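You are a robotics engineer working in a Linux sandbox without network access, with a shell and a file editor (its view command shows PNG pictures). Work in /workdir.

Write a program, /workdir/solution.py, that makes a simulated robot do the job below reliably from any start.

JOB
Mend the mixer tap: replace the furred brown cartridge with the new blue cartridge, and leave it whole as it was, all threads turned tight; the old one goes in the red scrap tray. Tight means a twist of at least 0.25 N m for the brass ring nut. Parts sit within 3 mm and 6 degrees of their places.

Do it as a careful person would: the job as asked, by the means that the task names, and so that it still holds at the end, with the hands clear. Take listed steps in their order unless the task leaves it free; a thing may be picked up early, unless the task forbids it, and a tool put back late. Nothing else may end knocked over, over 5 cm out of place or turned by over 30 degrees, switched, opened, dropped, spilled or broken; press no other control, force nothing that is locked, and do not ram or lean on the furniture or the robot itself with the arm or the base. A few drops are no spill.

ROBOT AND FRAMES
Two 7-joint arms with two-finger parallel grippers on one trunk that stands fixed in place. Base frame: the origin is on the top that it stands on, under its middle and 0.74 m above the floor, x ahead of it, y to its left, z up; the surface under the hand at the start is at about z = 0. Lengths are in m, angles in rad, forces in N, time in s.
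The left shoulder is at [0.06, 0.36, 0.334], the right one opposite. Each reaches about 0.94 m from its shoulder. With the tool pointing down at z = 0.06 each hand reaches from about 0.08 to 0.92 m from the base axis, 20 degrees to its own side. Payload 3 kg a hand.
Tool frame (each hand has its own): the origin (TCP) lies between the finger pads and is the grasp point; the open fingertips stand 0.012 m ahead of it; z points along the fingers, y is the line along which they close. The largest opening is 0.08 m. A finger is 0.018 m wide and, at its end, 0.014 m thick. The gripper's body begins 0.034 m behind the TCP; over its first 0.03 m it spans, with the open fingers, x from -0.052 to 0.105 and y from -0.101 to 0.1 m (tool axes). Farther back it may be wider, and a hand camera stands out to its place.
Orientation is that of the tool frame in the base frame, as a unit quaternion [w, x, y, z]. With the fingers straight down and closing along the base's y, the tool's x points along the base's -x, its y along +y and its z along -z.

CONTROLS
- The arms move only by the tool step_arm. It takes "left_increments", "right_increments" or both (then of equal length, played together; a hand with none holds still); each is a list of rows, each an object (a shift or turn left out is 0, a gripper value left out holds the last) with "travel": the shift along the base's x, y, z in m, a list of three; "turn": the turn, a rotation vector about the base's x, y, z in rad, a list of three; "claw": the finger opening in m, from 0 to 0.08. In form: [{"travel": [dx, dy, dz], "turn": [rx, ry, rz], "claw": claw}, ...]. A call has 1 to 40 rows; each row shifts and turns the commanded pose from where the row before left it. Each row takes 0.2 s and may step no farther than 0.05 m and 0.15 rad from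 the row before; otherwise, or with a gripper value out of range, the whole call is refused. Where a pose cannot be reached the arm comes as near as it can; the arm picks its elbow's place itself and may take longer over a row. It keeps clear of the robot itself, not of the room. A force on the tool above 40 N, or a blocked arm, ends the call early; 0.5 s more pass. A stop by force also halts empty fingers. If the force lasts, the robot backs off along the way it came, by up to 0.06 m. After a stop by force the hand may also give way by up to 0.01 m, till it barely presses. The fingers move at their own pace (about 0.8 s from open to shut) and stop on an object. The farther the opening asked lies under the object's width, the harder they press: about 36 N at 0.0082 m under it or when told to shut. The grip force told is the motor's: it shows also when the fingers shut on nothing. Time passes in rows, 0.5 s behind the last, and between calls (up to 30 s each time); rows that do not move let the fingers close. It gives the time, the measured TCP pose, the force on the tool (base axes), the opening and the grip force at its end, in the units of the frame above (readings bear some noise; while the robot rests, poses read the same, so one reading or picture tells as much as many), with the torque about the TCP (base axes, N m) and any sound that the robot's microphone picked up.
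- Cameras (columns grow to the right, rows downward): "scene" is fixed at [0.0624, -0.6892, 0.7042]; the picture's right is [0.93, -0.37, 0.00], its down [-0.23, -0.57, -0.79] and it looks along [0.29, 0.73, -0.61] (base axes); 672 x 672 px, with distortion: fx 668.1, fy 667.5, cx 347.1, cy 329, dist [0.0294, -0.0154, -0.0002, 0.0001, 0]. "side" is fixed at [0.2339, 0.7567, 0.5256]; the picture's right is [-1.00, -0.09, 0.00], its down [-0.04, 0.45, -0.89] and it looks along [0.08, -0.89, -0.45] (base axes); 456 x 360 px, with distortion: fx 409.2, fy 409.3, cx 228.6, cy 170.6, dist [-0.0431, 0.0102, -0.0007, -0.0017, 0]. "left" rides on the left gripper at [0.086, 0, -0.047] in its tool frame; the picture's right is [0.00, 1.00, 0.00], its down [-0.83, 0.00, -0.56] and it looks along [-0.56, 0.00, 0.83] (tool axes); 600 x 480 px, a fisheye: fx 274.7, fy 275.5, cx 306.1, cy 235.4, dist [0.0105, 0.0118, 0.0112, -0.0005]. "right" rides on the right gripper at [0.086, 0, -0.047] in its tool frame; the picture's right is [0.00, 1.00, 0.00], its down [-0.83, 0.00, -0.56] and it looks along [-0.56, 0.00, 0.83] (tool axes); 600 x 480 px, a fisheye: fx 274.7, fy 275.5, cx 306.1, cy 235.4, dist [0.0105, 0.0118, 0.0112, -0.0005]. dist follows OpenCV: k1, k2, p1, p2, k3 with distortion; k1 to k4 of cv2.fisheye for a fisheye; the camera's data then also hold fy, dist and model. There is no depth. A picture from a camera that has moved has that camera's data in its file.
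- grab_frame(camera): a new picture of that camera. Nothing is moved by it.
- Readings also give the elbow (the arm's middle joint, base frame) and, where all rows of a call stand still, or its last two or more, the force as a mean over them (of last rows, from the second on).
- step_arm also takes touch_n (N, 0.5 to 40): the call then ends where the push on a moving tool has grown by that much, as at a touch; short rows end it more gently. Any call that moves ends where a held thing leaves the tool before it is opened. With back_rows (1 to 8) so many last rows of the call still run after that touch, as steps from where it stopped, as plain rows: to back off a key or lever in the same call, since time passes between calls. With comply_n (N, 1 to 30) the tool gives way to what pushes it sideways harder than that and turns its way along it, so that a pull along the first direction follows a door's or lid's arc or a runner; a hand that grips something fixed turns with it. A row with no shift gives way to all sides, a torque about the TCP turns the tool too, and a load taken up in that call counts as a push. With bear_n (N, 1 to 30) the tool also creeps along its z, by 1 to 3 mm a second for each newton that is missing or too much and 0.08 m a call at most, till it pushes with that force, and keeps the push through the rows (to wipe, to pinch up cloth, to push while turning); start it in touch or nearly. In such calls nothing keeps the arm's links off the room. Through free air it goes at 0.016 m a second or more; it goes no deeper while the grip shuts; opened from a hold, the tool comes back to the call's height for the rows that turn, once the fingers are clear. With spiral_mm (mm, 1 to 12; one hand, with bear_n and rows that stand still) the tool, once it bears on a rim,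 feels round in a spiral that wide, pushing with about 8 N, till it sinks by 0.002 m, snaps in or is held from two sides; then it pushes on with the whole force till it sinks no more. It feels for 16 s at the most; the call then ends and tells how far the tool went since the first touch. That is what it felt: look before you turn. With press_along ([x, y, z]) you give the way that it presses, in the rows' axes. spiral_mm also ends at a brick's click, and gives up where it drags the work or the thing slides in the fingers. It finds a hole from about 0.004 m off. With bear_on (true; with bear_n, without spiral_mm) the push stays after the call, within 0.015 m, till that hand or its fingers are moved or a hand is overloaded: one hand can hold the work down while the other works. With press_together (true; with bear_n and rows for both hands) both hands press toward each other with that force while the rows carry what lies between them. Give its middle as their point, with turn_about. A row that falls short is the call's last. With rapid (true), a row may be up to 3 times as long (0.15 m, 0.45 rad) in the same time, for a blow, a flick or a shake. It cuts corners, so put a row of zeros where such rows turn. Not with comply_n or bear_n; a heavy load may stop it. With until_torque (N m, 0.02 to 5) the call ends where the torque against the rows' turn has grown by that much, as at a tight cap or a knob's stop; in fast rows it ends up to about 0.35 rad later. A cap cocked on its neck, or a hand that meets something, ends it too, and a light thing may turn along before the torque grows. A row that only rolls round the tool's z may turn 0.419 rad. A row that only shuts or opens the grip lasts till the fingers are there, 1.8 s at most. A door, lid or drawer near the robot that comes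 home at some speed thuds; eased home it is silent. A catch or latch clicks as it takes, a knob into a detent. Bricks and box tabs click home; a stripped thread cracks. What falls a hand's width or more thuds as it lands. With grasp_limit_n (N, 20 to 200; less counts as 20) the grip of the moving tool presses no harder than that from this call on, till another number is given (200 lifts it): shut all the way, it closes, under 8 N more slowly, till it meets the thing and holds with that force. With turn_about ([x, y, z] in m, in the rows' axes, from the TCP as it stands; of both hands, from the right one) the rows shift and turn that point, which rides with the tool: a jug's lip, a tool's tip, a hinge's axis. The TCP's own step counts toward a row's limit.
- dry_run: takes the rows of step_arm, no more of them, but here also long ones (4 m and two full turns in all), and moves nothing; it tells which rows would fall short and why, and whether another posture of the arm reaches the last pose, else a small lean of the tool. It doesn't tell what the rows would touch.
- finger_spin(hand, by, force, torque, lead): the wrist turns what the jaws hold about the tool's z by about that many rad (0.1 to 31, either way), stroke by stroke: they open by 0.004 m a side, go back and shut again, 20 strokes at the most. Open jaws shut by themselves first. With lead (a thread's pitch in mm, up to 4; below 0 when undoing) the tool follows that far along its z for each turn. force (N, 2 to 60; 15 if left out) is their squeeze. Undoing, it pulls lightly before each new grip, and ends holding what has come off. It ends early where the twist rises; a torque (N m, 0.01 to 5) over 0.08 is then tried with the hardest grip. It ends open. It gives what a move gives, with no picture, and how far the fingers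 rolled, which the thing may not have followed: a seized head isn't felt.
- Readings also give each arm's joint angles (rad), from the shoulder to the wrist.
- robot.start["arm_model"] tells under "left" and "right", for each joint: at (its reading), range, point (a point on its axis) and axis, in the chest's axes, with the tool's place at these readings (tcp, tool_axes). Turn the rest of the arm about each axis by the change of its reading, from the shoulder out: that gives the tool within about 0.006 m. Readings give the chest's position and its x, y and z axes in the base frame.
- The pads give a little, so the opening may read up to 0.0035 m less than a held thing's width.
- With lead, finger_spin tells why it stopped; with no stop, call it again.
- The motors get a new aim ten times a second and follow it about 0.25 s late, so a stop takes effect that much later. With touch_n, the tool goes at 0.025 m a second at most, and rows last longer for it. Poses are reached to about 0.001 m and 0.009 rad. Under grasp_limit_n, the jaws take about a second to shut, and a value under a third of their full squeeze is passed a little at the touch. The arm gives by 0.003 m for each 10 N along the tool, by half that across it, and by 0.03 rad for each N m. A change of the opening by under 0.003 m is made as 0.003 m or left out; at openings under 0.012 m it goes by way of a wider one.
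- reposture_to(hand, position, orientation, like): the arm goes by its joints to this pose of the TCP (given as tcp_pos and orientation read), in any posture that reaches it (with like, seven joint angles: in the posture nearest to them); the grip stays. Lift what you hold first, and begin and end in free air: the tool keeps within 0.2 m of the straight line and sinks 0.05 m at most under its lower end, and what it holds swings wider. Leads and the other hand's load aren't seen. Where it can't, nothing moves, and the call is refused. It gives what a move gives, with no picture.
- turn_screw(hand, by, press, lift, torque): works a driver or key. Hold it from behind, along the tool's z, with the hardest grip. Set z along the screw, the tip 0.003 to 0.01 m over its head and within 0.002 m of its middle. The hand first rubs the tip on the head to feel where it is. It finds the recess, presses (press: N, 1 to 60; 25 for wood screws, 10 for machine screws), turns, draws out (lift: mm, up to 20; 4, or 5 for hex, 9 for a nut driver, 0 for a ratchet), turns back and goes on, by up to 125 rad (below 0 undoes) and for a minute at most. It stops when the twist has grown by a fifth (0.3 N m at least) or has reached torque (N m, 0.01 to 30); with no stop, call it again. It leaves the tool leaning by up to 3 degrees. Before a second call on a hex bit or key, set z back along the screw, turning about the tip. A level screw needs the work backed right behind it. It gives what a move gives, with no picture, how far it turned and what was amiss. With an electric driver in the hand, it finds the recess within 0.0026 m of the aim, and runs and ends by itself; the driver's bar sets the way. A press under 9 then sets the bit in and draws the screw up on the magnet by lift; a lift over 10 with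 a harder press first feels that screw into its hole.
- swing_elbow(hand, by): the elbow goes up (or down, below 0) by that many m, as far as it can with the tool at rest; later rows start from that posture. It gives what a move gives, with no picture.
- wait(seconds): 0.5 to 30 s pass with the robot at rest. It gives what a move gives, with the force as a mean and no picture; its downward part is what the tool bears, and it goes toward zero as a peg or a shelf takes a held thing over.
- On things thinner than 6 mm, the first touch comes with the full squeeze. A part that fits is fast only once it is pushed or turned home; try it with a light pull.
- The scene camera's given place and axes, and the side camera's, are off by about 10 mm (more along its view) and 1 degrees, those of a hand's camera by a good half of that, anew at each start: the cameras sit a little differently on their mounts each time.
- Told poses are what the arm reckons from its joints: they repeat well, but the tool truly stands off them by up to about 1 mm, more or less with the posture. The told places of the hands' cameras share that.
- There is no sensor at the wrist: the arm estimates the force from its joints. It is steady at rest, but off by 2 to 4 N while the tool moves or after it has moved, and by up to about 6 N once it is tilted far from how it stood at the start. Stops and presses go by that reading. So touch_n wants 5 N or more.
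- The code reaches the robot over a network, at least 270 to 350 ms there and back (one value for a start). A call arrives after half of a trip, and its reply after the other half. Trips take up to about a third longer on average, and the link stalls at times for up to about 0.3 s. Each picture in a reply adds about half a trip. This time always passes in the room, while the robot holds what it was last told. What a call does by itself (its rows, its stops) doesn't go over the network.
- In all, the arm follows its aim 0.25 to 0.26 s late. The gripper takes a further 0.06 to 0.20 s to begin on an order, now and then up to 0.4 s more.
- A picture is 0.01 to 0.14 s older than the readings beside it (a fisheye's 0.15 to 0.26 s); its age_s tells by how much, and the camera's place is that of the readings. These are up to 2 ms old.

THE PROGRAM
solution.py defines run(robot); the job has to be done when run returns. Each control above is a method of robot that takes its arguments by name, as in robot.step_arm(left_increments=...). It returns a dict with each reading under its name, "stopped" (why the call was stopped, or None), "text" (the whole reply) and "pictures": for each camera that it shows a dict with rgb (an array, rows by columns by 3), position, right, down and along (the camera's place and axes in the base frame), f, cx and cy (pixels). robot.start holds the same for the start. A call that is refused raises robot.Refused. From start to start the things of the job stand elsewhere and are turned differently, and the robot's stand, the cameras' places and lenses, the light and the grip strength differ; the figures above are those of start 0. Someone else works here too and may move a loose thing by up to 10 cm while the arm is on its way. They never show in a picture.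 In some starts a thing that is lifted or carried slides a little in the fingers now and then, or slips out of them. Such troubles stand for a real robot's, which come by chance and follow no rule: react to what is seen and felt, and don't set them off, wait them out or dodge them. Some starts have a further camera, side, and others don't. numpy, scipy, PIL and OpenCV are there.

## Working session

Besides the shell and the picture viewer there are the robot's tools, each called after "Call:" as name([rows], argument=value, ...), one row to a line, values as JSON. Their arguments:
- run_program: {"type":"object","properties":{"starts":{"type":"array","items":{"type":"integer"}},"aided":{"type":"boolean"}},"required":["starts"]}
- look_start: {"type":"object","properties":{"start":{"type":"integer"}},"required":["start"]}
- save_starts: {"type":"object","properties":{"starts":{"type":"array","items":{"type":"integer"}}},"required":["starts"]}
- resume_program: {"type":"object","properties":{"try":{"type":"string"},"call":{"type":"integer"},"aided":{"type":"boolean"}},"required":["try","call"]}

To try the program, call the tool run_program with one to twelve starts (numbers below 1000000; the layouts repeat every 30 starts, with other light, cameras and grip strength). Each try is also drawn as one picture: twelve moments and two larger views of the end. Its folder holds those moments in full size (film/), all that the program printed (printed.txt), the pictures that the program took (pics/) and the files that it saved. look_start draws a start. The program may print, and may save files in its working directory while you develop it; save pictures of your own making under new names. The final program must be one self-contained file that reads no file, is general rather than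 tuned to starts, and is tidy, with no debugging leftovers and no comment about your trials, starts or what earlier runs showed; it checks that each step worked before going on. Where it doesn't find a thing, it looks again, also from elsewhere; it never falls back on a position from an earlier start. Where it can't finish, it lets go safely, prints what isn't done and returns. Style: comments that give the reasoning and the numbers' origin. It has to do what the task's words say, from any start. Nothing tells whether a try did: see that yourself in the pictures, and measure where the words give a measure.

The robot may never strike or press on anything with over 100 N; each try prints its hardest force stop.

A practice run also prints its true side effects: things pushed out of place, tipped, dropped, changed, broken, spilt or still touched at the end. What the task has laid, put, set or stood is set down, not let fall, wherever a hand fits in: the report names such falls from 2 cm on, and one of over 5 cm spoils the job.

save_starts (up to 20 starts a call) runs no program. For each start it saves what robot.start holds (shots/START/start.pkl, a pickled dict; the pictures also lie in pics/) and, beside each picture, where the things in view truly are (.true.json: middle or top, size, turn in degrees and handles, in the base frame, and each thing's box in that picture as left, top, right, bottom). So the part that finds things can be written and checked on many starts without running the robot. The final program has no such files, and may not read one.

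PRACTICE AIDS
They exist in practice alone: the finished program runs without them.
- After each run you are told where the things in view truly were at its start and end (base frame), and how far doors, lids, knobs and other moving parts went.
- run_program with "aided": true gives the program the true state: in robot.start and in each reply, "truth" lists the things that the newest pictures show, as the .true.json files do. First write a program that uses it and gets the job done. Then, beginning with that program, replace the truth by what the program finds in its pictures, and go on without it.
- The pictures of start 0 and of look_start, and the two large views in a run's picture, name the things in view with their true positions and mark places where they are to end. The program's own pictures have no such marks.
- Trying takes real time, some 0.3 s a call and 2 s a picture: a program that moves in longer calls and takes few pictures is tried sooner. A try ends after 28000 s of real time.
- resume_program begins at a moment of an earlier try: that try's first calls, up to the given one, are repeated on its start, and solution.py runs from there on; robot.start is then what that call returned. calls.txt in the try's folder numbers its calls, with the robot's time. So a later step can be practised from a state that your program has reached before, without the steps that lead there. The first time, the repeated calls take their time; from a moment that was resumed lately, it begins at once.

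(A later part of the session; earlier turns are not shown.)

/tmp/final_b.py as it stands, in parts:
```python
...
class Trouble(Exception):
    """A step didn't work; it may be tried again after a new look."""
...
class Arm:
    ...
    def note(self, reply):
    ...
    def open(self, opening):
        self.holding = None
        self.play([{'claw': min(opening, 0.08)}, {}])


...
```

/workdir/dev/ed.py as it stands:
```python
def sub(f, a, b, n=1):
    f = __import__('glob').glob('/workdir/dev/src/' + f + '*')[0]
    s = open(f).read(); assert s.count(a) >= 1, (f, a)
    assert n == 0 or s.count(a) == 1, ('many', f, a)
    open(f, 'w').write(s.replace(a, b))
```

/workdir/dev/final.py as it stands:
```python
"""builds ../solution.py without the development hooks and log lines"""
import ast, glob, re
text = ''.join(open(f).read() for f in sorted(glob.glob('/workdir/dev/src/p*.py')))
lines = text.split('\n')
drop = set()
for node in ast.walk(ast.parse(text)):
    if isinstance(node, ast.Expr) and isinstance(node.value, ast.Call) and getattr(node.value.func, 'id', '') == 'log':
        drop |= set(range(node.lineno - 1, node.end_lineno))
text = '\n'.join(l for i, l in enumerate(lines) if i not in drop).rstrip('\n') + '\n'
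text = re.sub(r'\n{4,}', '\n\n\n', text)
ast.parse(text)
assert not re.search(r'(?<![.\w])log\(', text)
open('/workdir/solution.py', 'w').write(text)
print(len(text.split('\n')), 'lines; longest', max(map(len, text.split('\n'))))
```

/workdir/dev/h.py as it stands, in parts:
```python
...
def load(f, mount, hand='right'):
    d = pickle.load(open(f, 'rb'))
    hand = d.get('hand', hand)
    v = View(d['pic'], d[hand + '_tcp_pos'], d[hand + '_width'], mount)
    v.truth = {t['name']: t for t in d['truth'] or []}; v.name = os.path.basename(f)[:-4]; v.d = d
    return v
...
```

```bash
cd /workdir/dev; python - <<'EOF'
from ed import sub
sub('p6', """            # The robot stops as soon as a part is gone, when the fingers may not have closed far yet.
            gone = 'left the tool' in (self.reply['stopped'] or '')
            if self.holding is not None and (gone or self.opening < self.holding / 2):
                self.holding = None
                raise Trouble('the part slipped out of the fingers')
            if self.reply['stopped']:
                return True
""", """            stopped = self.reply['stopped']
            if stopped and 'left the tool' in stopped:
                # The part may only have slid to a thinner place. The fingers tell, once they have shut (0.8 s).
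                self.note(self.robot.wait(seconds=1.0))
            if self.holding is not None and self.opening < self.holding / 2:
                self.holding = None
                raise Trouble('the part slipped out of the fingers')
            if stopped:
                return True
""")
EOF
python final.py; cd ..; diff /tmp/final_b.py solution.py; grep -n "'stopped'\]\|\['text'\]" solution.py; grep -n "def note" -A14 solution.py; sed -n 280,306p runs/057_start1030/calls.txt
python - <<'EOF'
from PIL import Image
import json
ns=['326','330','335','345','349','354']
W=Image.new('RGB',(1800,960))
for i,n in enumerate(ns):
    W.paste(Image.open(f'/workdir/runs/057_start1030/pics/{n}_right.png'),((i%3)*600,(i//3)*480))
    d=json.load(open(f'/workdir/runs/057_start1030/pics/{n}_right.json')); print(n, d.get('position'))
W.save('/tmp/m1030.png')
EOF
```

```text
2015 lines; longest 120
894a895,898
>             stopped = self.reply['stopped']
>             if stopped and 'left the tool' in stopped:
>                 # The part may only have slid to a thinner place. The fingers tell, once they have shut (0.8 s).
>                 self.note(self.robot.wait(seconds=1.0))
898c902
<             if self.reply['stopped']:
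---
>             if stopped:
825:        self.sounds += ' '.join(line for line in reply['text'].splitlines() if 'heard' in line)
877:        return 'fall short' not in reply['text']
887:            self.fell_short = 'out of reach' in self.reply['text']
888:            if self.reply['stopped'] or self.fell_short or 'bear_n' in options:
895:            stopped = self.reply['stopped']
817:    def note(self, reply):
818-        self.reply = reply
819-        w, *xyz = reply[self.side + '_orientation']
820-        self.pose = frame(reply[self.side + '_tcp_pos'], Rotation.from_quat([*xyz, w]).as_rotvec())
821-        self.place = self.pose[:3, 3]
822-        self.opening = reply[self.side + '_width']
823-        self.force = np.array(reply[self.side + '_force'])
824-        self.twist = reply[self.side + '_torque'][2]
825-        self.sounds += ' '.join(line for line in reply['text'].splitlines() if 'heard' in line)
826-
827-    def look(self):
828-        picture = self.robot.grab_frame(camera=self.side)['pictures'][self.side]
829-        return View(picture, self.place, self.opening, self.mount)
830-
831-    def middle_yaw(self, place):
280 479.0 s step_arm
281 480.1 s step_arm
282 481.8 s step_arm
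283 482.8 s step_arm
284 484.1 s step_arm
285 485.5 s step_arm
286 485.8 s grab_frame
287 486.5 s dry_run
288 487.7 s step_arm
289 490.9 s step_arm
290 491.3 s grab_frame
291 493.8 s dry_run
292 494.8 s step_arm
293 496.8 s step_arm
294 497.2 s grab_frame
295 498.4 s step_arm
296 500.6 s step_arm
297 502.0 s step_arm
298 505.1 s step_arm
299 506.2 s swing_elbow
300 506.5 s dry_run
301 506.8 s dry_run
302 508.4 s step_arm
303 512.0 s step_arm
304 512.3 s grab_frame
305 512.9 s dry_run
306 514.5 s step_arm
326 [0.2749, -0.0919, 0.2488]
330 [0.3832, -0.3804, 0.297]
335 [0.3832, -0.381, 0.1333]
345 [0.4748, -0.2557, 0.1717]
349 [0.3445, -0.3754, 0.1684]
354 [0.4627, -0.5059, 0.1694]
```

View /tmp/m1030.png

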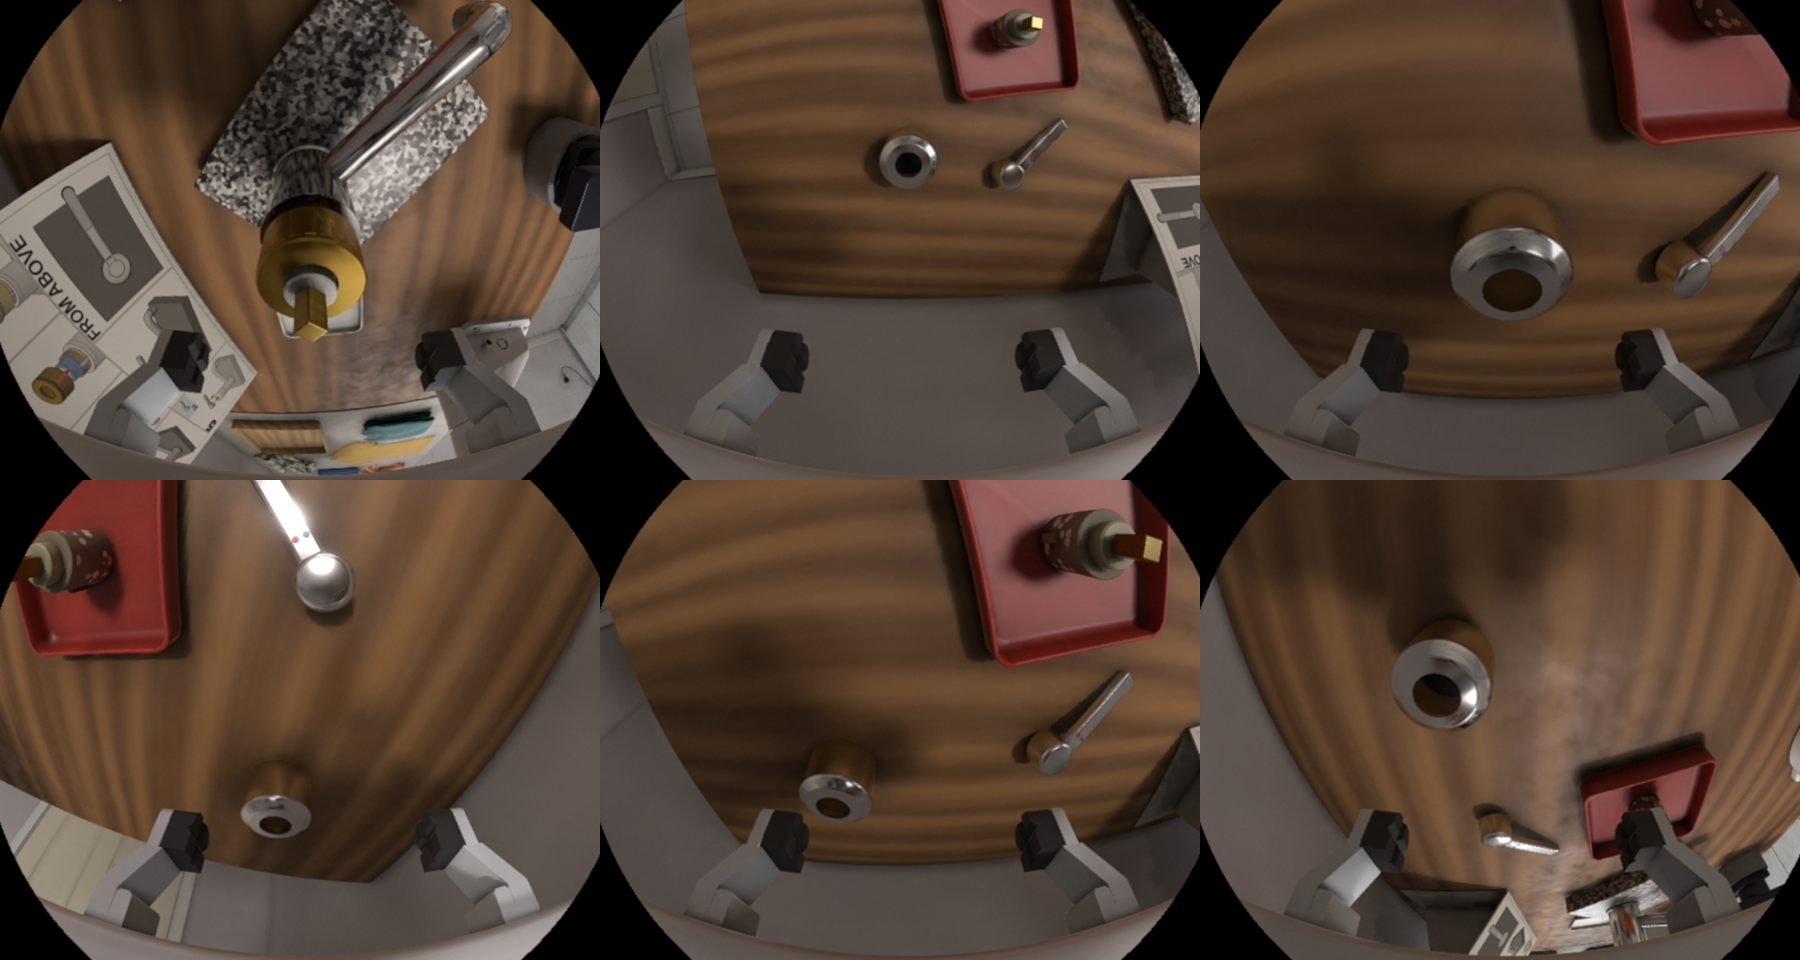

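Call:
run_program(starts=[1011,210])

```text
start 1011: the program ran to its end; ended at 838 s after 478 calls; force stops 0; side effects: none; picture: runs/058_start1011/film.png
truly, at the start (base frame, m): spare mixer tap middle [0.266, -0.017, 0.069], turned -92.0 degrees; blue cartridge middle [0.246, 0.225, 0.039], turned -90.0 degrees; chrome dome middle [0.268, 0.037, 0.143], turned -92.0 degrees; chrome lever middle [0.267, -0.001, 0.18], turned -92.0 degrees; tap scrap top [0.271, -0.269, 0.004], turned -89.0 degrees; mixer tap leaflet middle [0.502, 0.1, 0.133], turned -92.0 degrees
truly, at the end (base frame, m): spare mixer tap middle [0.266, -0.017, 0.069], turned -92.0 degrees; blue cartridge middle [0.267, 0.037, 0.147], turned -92.0 degrees; chrome dome middle [0.268, 0.038, 0.143], turned -98.0 degrees; chrome lever middle [0.267, 0.0, 0.18], turned -91.0 degrees; furred brown cartridge middle [0.275, -0.266, 0.039], turned -159.0 degrees; tap scrap top [0.271, -0.269, 0.004], turned -89.0 degrees; red scrap tray middle [0.271, -0.269, 0.013], turned -89.0 degrees; folded teal t-shirt middle [0.083, 0.771, 0.03], turned -89.0 degrees; folded teal t-shirt middle [0.089, 0.776, 0.01], turned -91.0 degrees; wooden linen tray middle [0.408, 0.815, 0.015], turned -90.0 degrees
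Setback: the part slipped out of the fingers.
Setback: the fingers shut to 38 mm, which is not the width of the part.
The tap is mended.

start 210: the program ran to its end; ended at 826 s after 459 calls; force stops 0; side effects: none; picture: runs/058_start210/film.png
truly, at the start (base frame, m): spare mixer tap middle [0.251, -0.028, 0.069], turned -116.0 degrees; blue cartridge middle [0.246, 0.225, 0.039], turned -90.0 degrees; chrome dome middle [0.275, 0.021, 0.143], turned -116.0 degrees; chrome lever middle [0.258, -0.013, 0.18], turned -116.0 degrees; tap scrap top [0.246, -0.278, 0.004], turned -70.0 degrees; mixer tap leaflet middle [0.512, 0.168, 0.133], turned -84.0 degrees; red scrap tray middle [0.246, -0.278, 0.013], turned -70.0 degrees
truly, at the end (base frame, m): spare mixer tap middle [0.251, -0.028, 0.069], turned -116.0 degrees; blue cartridge middle [0.274, 0.023, 0.147], turned -116.0 degrees; chrome dome middle [0.275, 0.021, 0.143], turned -118.0 degrees; chrome lever middle [0.258, -0.013, 0.18], turned -116.0 degrees; furred brown cartridge middle [0.276, -0.268, 0.039], turned 31.0 degrees; tap scrap top [0.246, -0.278, 0.004], turned -70.0 degrees; red scrap tray middle [0.246, -0.278, 0.013], turned -70.0 degrees; folded teal t-shirt middle [0.083, 0.771, 0.03], turned -89.0 degrees; folded teal t-shirt middle [0.089, 0.776, 0.01], turned -91.0 degrees
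Setback: the part slipped out of the fingers.
The tap is mended.
```

Call:
run_program(starts=[1034,1035,1036,1037,1038,1039,1040,1041,1042,1043,1044,1045])

```text
start 1034: the program ran to its end; ended at 606 s after 371 calls; force stops 0; side effects: none; picture: runs/059_start1034/film.png
truly, at the start (base frame, m): spare mixer tap middle [0.232, 0.066, 0.069], turned -100.0 degrees; blue cartridge middle [0.296, 0.275, 0.039], turned -90.0 degrees; chrome dome middle [0.242, 0.12, 0.143], turned -100.0 degrees; chrome lever middle [0.235, 0.083, 0.18], turned -100.0 degrees; tap scrap top [0.302, -0.202, 0.004], turned -83.0 degrees; mixer tap leaflet middle [0.556, 0.226, 0.133], turned -97.0 degrees; red scrap tray middle [0.302, -0.202, 0.013], turned -83.0 degrees
truly, at the end (base frame, m): spare mixer tap middle [0.232, 0.066, 0.069], turned -100.0 degrees; blue cartridge middle [0.239, 0.12, 0.147], turned -100.0 degrees; chrome dome middle [0.242, 0.12, 0.143], turned -104.0 degrees; chrome lever middle [0.235, 0.082, 0.18], turned -100.0 degrees; furred brown cartridge middle [0.303, -0.205, 0.039], turned 30.0 degrees; tap scrap top [0.302, -0.202, 0.004], turned -83.0 degrees; red scrap tray middle [0.302, -0.202, 0.013], turned -83.0 degrees; folded teal t-shirt middle [0.133, 0.821, 0.03], turned -89.0 degrees; folded teal t-shirt middle [0.139, 0.826, 0.01], turned -91.0 degrees
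The tap is mended.

start 1035: the program ran to its end; ended at 846 s after 491 calls; force stops 0; side effects: none; picture: runs/059_start1035/film.png
truly, at the start (base frame, m): spare mixer tap middle [0.319, -0.11, 0.069], turned -123.0 degrees; blue cartridge middle [0.296, 0.125, 0.039], turned -90.0 degrees; chrome dome middle [0.349, -0.064, 0.143], turned -123.0 degrees; chrome lever middle [0.328, -0.096, 0.18], turned -123.0 degrees; tap scrap top [0.31, -0.406, 0.004], turned -92.0 degrees; mixer tap leaflet middle [0.58, 0.057, 0.133], turned -89.0 degrees; red scrap tray middle [0.31, -0.406, 0.013], turned -92.0 degrees
truly, at the end (base frame, m): spare mixer tap middle [0.319, -0.11, 0.069], turned -123.0 degrees; blue cartridge middle [0.348, -0.063, 0.147], turned -123.0 degrees; chrome dome middle [0.349, -0.064, 0.143], turned -115.0 degrees; chrome lever middle [0.328, -0.096, 0.18], turned -123.0 degrees; furred brown cartridge middle [0.312, -0.407, 0.039], turned 30.0 degrees; tap scrap top [0.31, -0.406, 0.004], turned -92.0 degrees; red scrap tray middle [0.31, -0.406, 0.013], turned -92.0 degrees
Setback: the part slipped out of the fingers.
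Setback: the part slipped out of the fingers.
Setback: the fingers met something at the dome.
The tap is mended.

start 1036: the program ran to its end; ended at 607 s after 360 calls; force stops 0; side effects: none; picture: runs/059_start1036/film.png
truly, at the start (base frame, m): spare mixer tap middle [0.25, 0.093, 0.069], turned -79.0 degrees; blue cartridge middle [0.346, 0.325, 0.039], turned -90.0 degrees; chrome dome middle [0.239, 0.146, 0.143], turned -79.0 degrees; chrome lever middle [0.247, 0.109, 0.18], turned -79.0 degrees; tap scrap top [0.363, -0.2, 0.004], turned -112.0 degrees; mixer tap leaflet middle [0.608, 0.273, 0.133], turned -85.0 degrees
truly, at the end (base frame, m): spare mixer tap middle [0.25, 0.093, 0.069], turned -79.0 degrees; blue cartridge middle [0.237, 0.146, 0.147], turned -78.0 degrees; chrome dome middle [0.239, 0.146, 0.143], turned -78.0 degrees; chrome lever middle [0.247, 0.109, 0.18], turned -78.0 degrees; furred brown cartridge middle [0.363, -0.2, 0.039], turned -90.0 degrees; tap scrap top [0.363, -0.2, 0.004], turned -112.0 degrees; red scrap tray middle [0.363, -0.2, 0.013], turned -112.0 degrees; folded teal t-shirt middle [0.183, 0.871, 0.03], turned -89.0 degrees; folded teal t-shirt middle [0.189, 0.877, 0.01], turned -91.0 degrees
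The tap is mended.

start 1037: the program ran to its end; ended at 606 s after 362 calls; force stops 0; side effects: none; picture: runs/059_start1037/film.png
truly, at the start (base frame, m): spare mixer tap middle [0.272, -0.124, 0.069], turned -16.0 degrees; blue cartridge middle [0.296, 0.125, 0.039], turned -90.0 degrees; chrome dome middle [0.22, -0.11, 0.143], turned -16.0 degrees; chrome lever middle [0.256, -0.12, 0.18], turned -16.0 degrees; tap scrap top [0.349, -0.411, 0.004], turned -117.0 degrees; mixer tap leaflet middle [0.551, 0.093, 0.133], turned -84.0 degrees; white spares tray middle [0.298, 0.125, 0.007], turned -90.0 degrees
truly, at the end (base frame, m): spare mixer tap middle [0.272, -0.124, 0.069], turned -16.0 degrees; blue cartridge middle [0.219, -0.112, 0.147], turned -15.0 degrees; chrome dome middle [0.22, -0.11, 0.143], turned -16.0 degrees; chrome lever middle [0.256, -0.12, 0.18], turned -16.0 degrees; furred brown cartridge middle [0.349, -0.413, 0.039], turned -31.0 degrees; tap scrap top [0.349, -0.411, 0.004], turned -117.0 degrees; red scrap tray middle [0.349, -0.411, 0.013], turned -117.0 degrees
The tap is mended.

start 1038: the program ran to its end; ended at 583 s after 372 calls; force stops 0; side effects: none; picture: runs/059_start1038/film.png
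truly, at the start (base frame, m): spare mixer tap middle [0.26, -0.02, 0.069], turned -63.0 degrees; blue cartridge middle [0.246, 0.225, 0.039], turned -90.0 degrees; chrome dome middle [0.235, 0.028, 0.143], turned -63.0 degrees; chrome lever middle [0.252, -0.006, 0.18], turned -63.0 degrees; tap scrap top [0.264, -0.307, 0.004], turned -76.0 degrees; mixer tap leaflet middle [0.531, 0.218, 0.133], turned -89.0 degrees; red scrap tray middle [0.264, -0.307, 0.013], turned -76.0 degrees; white spares tray middle [0.248, 0.225, 0.007], turned -90.0 degrees
truly, at the end (base frame, m): spare mixer tap middle [0.26, -0.02, 0.069], turned -63.0 degrees; blue cartridge middle [0.234, 0.027, 0.147], turned -63.0 degrees; chrome dome middle [0.235, 0.028, 0.143], turned -63.0 degrees; chrome lever middle [0.252, -0.006, 0.18], turned -63.0 degrees; furred brown cartridge middle [0.287, -0.303, 0.039], turned -60.0 degrees; tap scrap top [0.264, -0.307, 0.004], turned -76.0 degrees; red scrap tray middle [0.264, -0.307, 0.013], turned -76.0 degrees
The tap is mended.

start 1039: the program ran to its end; ended at 630 s after 375 calls; force stops 0; side effects: none; picture: runs/059_start1039/film.png
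truly, at the start (base frame, m): spare mixer tap middle [0.259, 0.052, 0.069], turned -118.0 degrees; blue cartridge middle [0.296, 0.275, 0.039], turned -90.0 degrees; chrome dome middle [0.284, 0.101, 0.143], turned -118.0 degrees; chrome lever middle [0.266, 0.067, 0.18], turned -118.0 degrees; tap scrap top [0.308, -0.231, 0.004], turned -74.0 degrees; mixer tap leaflet middle [0.539, 0.187, 0.133], turned -95.0 degrees; red scrap tray middle [0.308, -0.231, 0.013], turned -74.0 degrees
truly, at the end (base frame, m): spare mixer tap middle [0.259, 0.052, 0.069], turned -118.0 degrees; blue cartridge middle [0.283, 0.102, 0.147], turned -117.0 degrees; chrome dome middle [0.284, 0.101, 0.143], turned -123.0 degrees; chrome lever middle [0.266, 0.067, 0.18], turned -118.0 degrees; furred brown cartridge middle [0.308, -0.235, 0.039], turned 5.0 degrees; tap scrap top [0.308, -0.231, 0.004], turned -74.0 degrees; red scrap tray middle [0.308, -0.231, 0.013], turned -74.0 degrees; folded teal t-shirt middle [0.133, 0.821, 0.03], turned -89.0 degrees; folded teal t-shirt middle [0.139, 0.826, 0.01], turned -91.0 degrees
The tap is mended.

start 1040: the program ran to its end; ended at 667 s after 387 calls; force stops 0; side effects: none; picture: runs/059_start1040/film.png
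truly, at the start (base frame, m): spare mixer tap middle [0.245, -0.011, 0.069], turned -48.0 degrees; blue cartridge middle [0.346, 0.225, 0.039], turned -90.0 degrees; chrome dome middle [0.208, 0.029, 0.143], turned -48.0 degrees; chrome lever middle [0.233, 0.001, 0.18], turned -48.0 degrees; tap scrap top [0.381, -0.286, 0.004], turned -80.0 degrees; mixer tap leaflet middle [0.619, 0.171, 0.133], turned -91.0 degrees
truly, at the end (base frame, m): spare mixer tap middle [0.245, -0.011, 0.069], turned -48.0 degrees; blue cartridge middle [0.207, 0.028, 0.147], turned -48.0 degrees; chrome dome middle [0.208, 0.029, 0.143], turned -49.0 degrees; chrome lever middle [0.233, 0.001, 0.18], turned -48.0 degrees; furred brown cartridge middle [0.38, -0.292, 0.039], turned -31.0 degrees; tap scrap top [0.381, -0.286, 0.004], turned -80.0 degrees; red scrap tray middle [0.381, -0.286, 0.013], turned -80.0 degrees; folded teal t-shirt middle [0.183, 0.771, 0.03], turned -89.0 degrees; folded teal t-shirt middle [0.189, 0.776, 0.01], turned -91.0 degrees
The tap is mended.

start 1041: the program ran to its end; ended at 646 s after 385 calls; force stops 0; side effects: none; picture: runs/059_start1041/film.png
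truly, at the start (base frame, m): spare mixer tap middle [0.266, -0.017, 0.069], turned -92.0 degrees; blue cartridge middle [0.246, 0.225, 0.039], turned -90.0 degrees; chrome dome middle [0.268, 0.038, 0.143], turned -92.0 degrees; chrome lever middle [0.267, 0.0, 0.18], turned -92.0 degrees; tap scrap top [0.271, -0.268, 0.004], turned -89.0 degrees; mixer tap leaflet middle [0.502, 0.1, 0.133], turned -92.0 degrees
truly, at the end (base frame, m): spare mixer tap middle [0.266, -0.017, 0.069], turned -92.0 degrees; blue cartridge middle [0.266, 0.037, 0.147], turned -92.0 degrees; chrome dome middle [0.268, 0.038, 0.143], turned -93.0 degrees; chrome lever middle [0.267, 0.0, 0.18], turned -92.0 degrees; furred brown cartridge middle [0.278, -0.268, 0.039], turned 32.0 degrees; tap scrap top [0.271, -0.268, 0.004], turned -89.0 degrees; red scrap tray middle [0.271, -0.268, 0.013], turned -89.0 degrees; folded teal t-shirt middle [0.083, 0.771, 0.03], turned -89.0 degrees; folded teal t-shirt middle [0.089, 0.776, 0.01], turned -91.0 degrees
Setback: the part slipped out of the fingers.
The tap is mended.

start 1042: the program ran to its end; ended at 622 s after 368 calls; force stops 0; side effects: none; picture: runs/059_start1042/film.png
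truly, at the start (base frame, m): spare mixer tap middle [0.277, 0.006, 0.069], turned -112.0 degrees; blue cartridge middle [0.296, 0.275, 0.039], turned -90.0 degrees; chrome dome middle [0.297, 0.057, 0.143], turned -112.0 degrees; chrome lever middle [0.283, 0.022, 0.18], turned -112.0 degrees; tap scrap top [0.328, -0.246, 0.004], turned -92.0 degrees; mixer tap leaflet middle [0.544, 0.22, 0.133], turned -93.0 degrees
truly, at the end (base frame, m): spare mixer tap middle [0.277, 0.006, 0.069], turned -112.0 degrees; blue cartridge middle [0.296, 0.058, 0.147], turned -112.0 degrees; chrome dome middle [0.297, 0.057, 0.143], turned -112.0 degrees; chrome lever middle [0.283, 0.022, 0.18], turned -112.0 degrees; furred brown cartridge middle [0.326, -0.246, 0.039], turned 31.0 degrees; tap scrap top [0.328, -0.246, 0.004], turned -92.0 degrees; red scrap tray middle [0.328, -0.246, 0.013], turned -92.0 degrees; folded teal t-shirt middle [0.133, 0.821, 0.03], turned -89.0 degrees; folded teal t-shirt middle [0.139, 0.826, 0.01], turned -91.0 degrees
The tap is mended.

start 1043: the program ran to its end; ended at 595 s after 362 calls; force stops 0; side effects: none; picture: runs/059_start1043/film.png
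truly, at the start (base frame, m): spare mixer tap middle [0.36, -0.024, 0.069], turned -56.0 degrees; blue cartridge middle [0.346, 0.225, 0.039], turned -90.0 degrees; chrome dome middle [0.329, 0.021, 0.143], turned -56.0 degrees; chrome lever middle [0.351, -0.01, 0.18], turned -56.0 degrees; tap scrap top [0.335, -0.28, 0.004], turned -90.0 degrees; mixer tap leaflet middle [0.615, 0.231, 0.133], turned -92.0 degrees; red scrap tray middle [0.335, -0.28, 0.013], turned -90.0 degrees
truly, at the end (base frame, m): spare mixer tap middle [0.36, -0.024, 0.069], turned -56.0 degrees; blue cartridge middle [0.327, 0.02, 0.147], turned -56.0 degrees; chrome dome middle [0.329, 0.021, 0.143], turned -55.0 degrees; chrome lever middle [0.35, -0.011, 0.18], turned -56.0 degrees; furred brown cartridge middle [0.335, -0.281, 0.039], turned -31.0 degrees; tap scrap top [0.335, -0.28, 0.004], turned -90.0 degrees; red scrap tray middle [0.335, -0.28, 0.013], turned -90.0 degrees; folded teal t-shirt middle [0.183, 0.771, 0.03], turned -89.0 degrees; folded teal t-shirt middle [0.189, 0.776, 0.01], turned -91.0 degrees
The tap is mended.

start 1044: the program ran to its end; ended at 614 s after 368 calls; force stops 0; side effects: none; picture: runs/059_start1044/film.png
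truly, at the start (base frame, m): spare mixer tap middle [0.217, -0.087, 0.069], turned -86.0 degrees; blue cartridge middle [0.296, 0.175, 0.039], turned -90.0 degrees; chrome dome middle [0.213, -0.033, 0.143], turned -86.0 degrees; chrome lever middle [0.216, -0.071, 0.18], turned -86.0 degrees; tap scrap top [0.366, -0.342, 0.004], turned -116.0 degrees; mixer tap leaflet middle [0.541, 0.069, 0.133], turned -92.0 degrees; red scrap tray middle [0.366, -0.342, 0.013], turned -116.0 degrees
truly, at the end (base frame, m): spare mixer tap middle [0.217, -0.087, 0.069], turned -86.0 degrees; blue cartridge middle [0.212, -0.033, 0.147], turned -86.0 degrees; chrome dome middle [0.213, -0.033, 0.143], turned -87.0 degrees; chrome lever middle [0.216, -0.07, 0.18], turned -86.0 degrees; furred brown cartridge middle [0.366, -0.342, 0.039], turned -89.0 degrees; tap scrap top [0.366, -0.342, 0.004], turned -116.0 degrees; red scrap tray middle [0.366, -0.342, 0.013], turned -116.0 degrees; folded teal t-shirt middle [0.133, 0.721, 0.03], turned -89.0 degrees
The tap is mended.

start 1045: the program ran to its end; ended at 655 s after 372 calls; force stops 0; side effects: none; picture: runs/059_start1045/film.png
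truly, at the start (base frame, m): spare mixer tap middle [0.237, 0.097, 0.069], turned -82.0 degrees; blue cartridge middle [0.296, 0.325, 0.039], turned -90.0 degrees; chrome dome middle [0.229, 0.151, 0.143], turned -82.0 degrees; chrome lever middle [0.235, 0.113, 0.18], turned -82.0 degrees; tap scrap top [0.29, -0.137, 0.004], turned -87.0 degrees; mixer tap leaflet middle [0.549, 0.332, 0.133], turned -99.0 degrees; white spares tray middle [0.298, 0.325, 0.007], turned -90.0 degrees
truly, at the end (base frame, m): spare mixer tap middle [0.237, 0.097, 0.069], turned -82.0 degrees; blue cartridge middle [0.228, 0.151, 0.147], turned -82.0 degrees; chrome dome middle [0.229, 0.151, 0.143], turned -82.0 degrees; chrome lever middle [0.235, 0.114, 0.18], turned -82.0 degrees; furred brown cartridge middle [0.291, -0.139, 0.039], turned 31.0 degrees; tap scrap top [0.29, -0.137, 0.004], turned -87.0 degrees; red scrap tray middle [0.29, -0.137, 0.013], turned -87.0 degrees; folded teal t-shirt middle [0.133, 0.871, 0.03], turned -89.0 degrees; folded teal t-shirt middle [0.139, 0.876, 0.01], turned -91.0 degrees
Setback: a pose was out of reach.
The tap is mended.
```

View /workdir/runs/059_start1035/film.png

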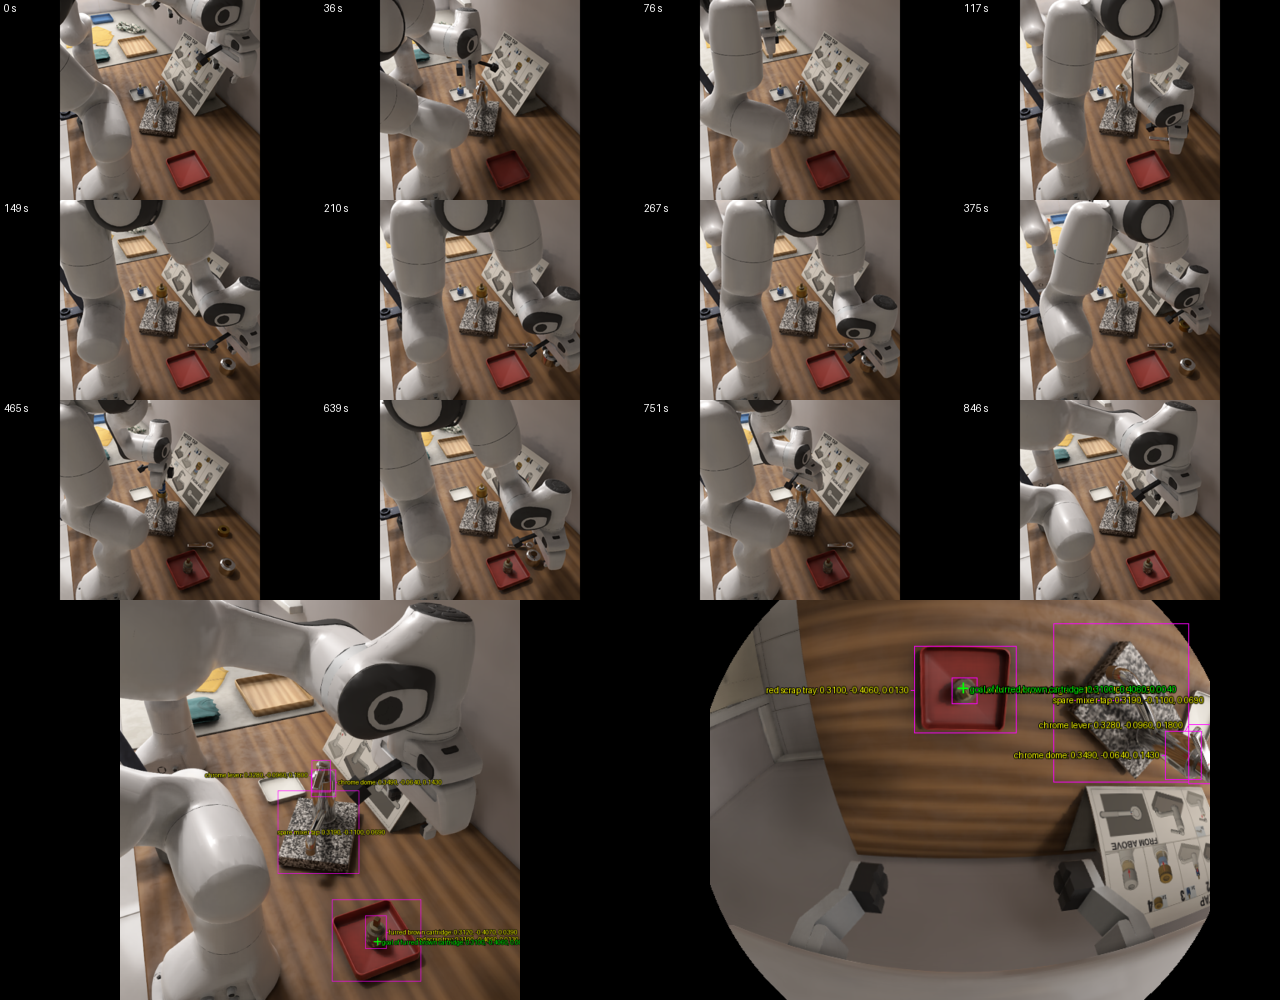

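```bash
cd /workdir; cmp solution.py runs/059_start1045/solution.py && echo "tested file is in place"; cp solution.py /tmp/final_c.py; grep -n -E "open\(['\"]|pickle|np\.load|imwrite|\.save\(|truth|TODO|debug" solution.py; grep -n "print(" solution.py; grep -n -E "^(import|from) " solution.py; grep -n -i -E "TIGHT|0\.3 N" solution.py | head
```

```text
tested file is in place
1980:                print(f'Setback: {trouble}.')
2010:            print(f'Giving up: {reason}. Not done:', '; '.join(text for text, _, _ in steps[index:]) + '.')
2014:    print('The tap is mended.')
15:import collections
16:import contextlib
17:import itertools
19:import cv2
20:import numpy as np
21:from scipy.optimize import least_squares
22:from scipy.spatial.transform import Rotation
12:new look. A part that has been moved or has slipped is searched for, drawn out of a tight corner
1422:    """Grasps that straddle some of the part from any side: enough to get it out of a tight corner."""
1879:    def nut_is_tight(self):
1901:            if (turns > 2.8 or made < 0.15) and self.nut_is_tight():
1904:        raise Trouble('the ring nut does not get tight')
2002:             ('screw the ring nut tight', job.fit, NUT),
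```

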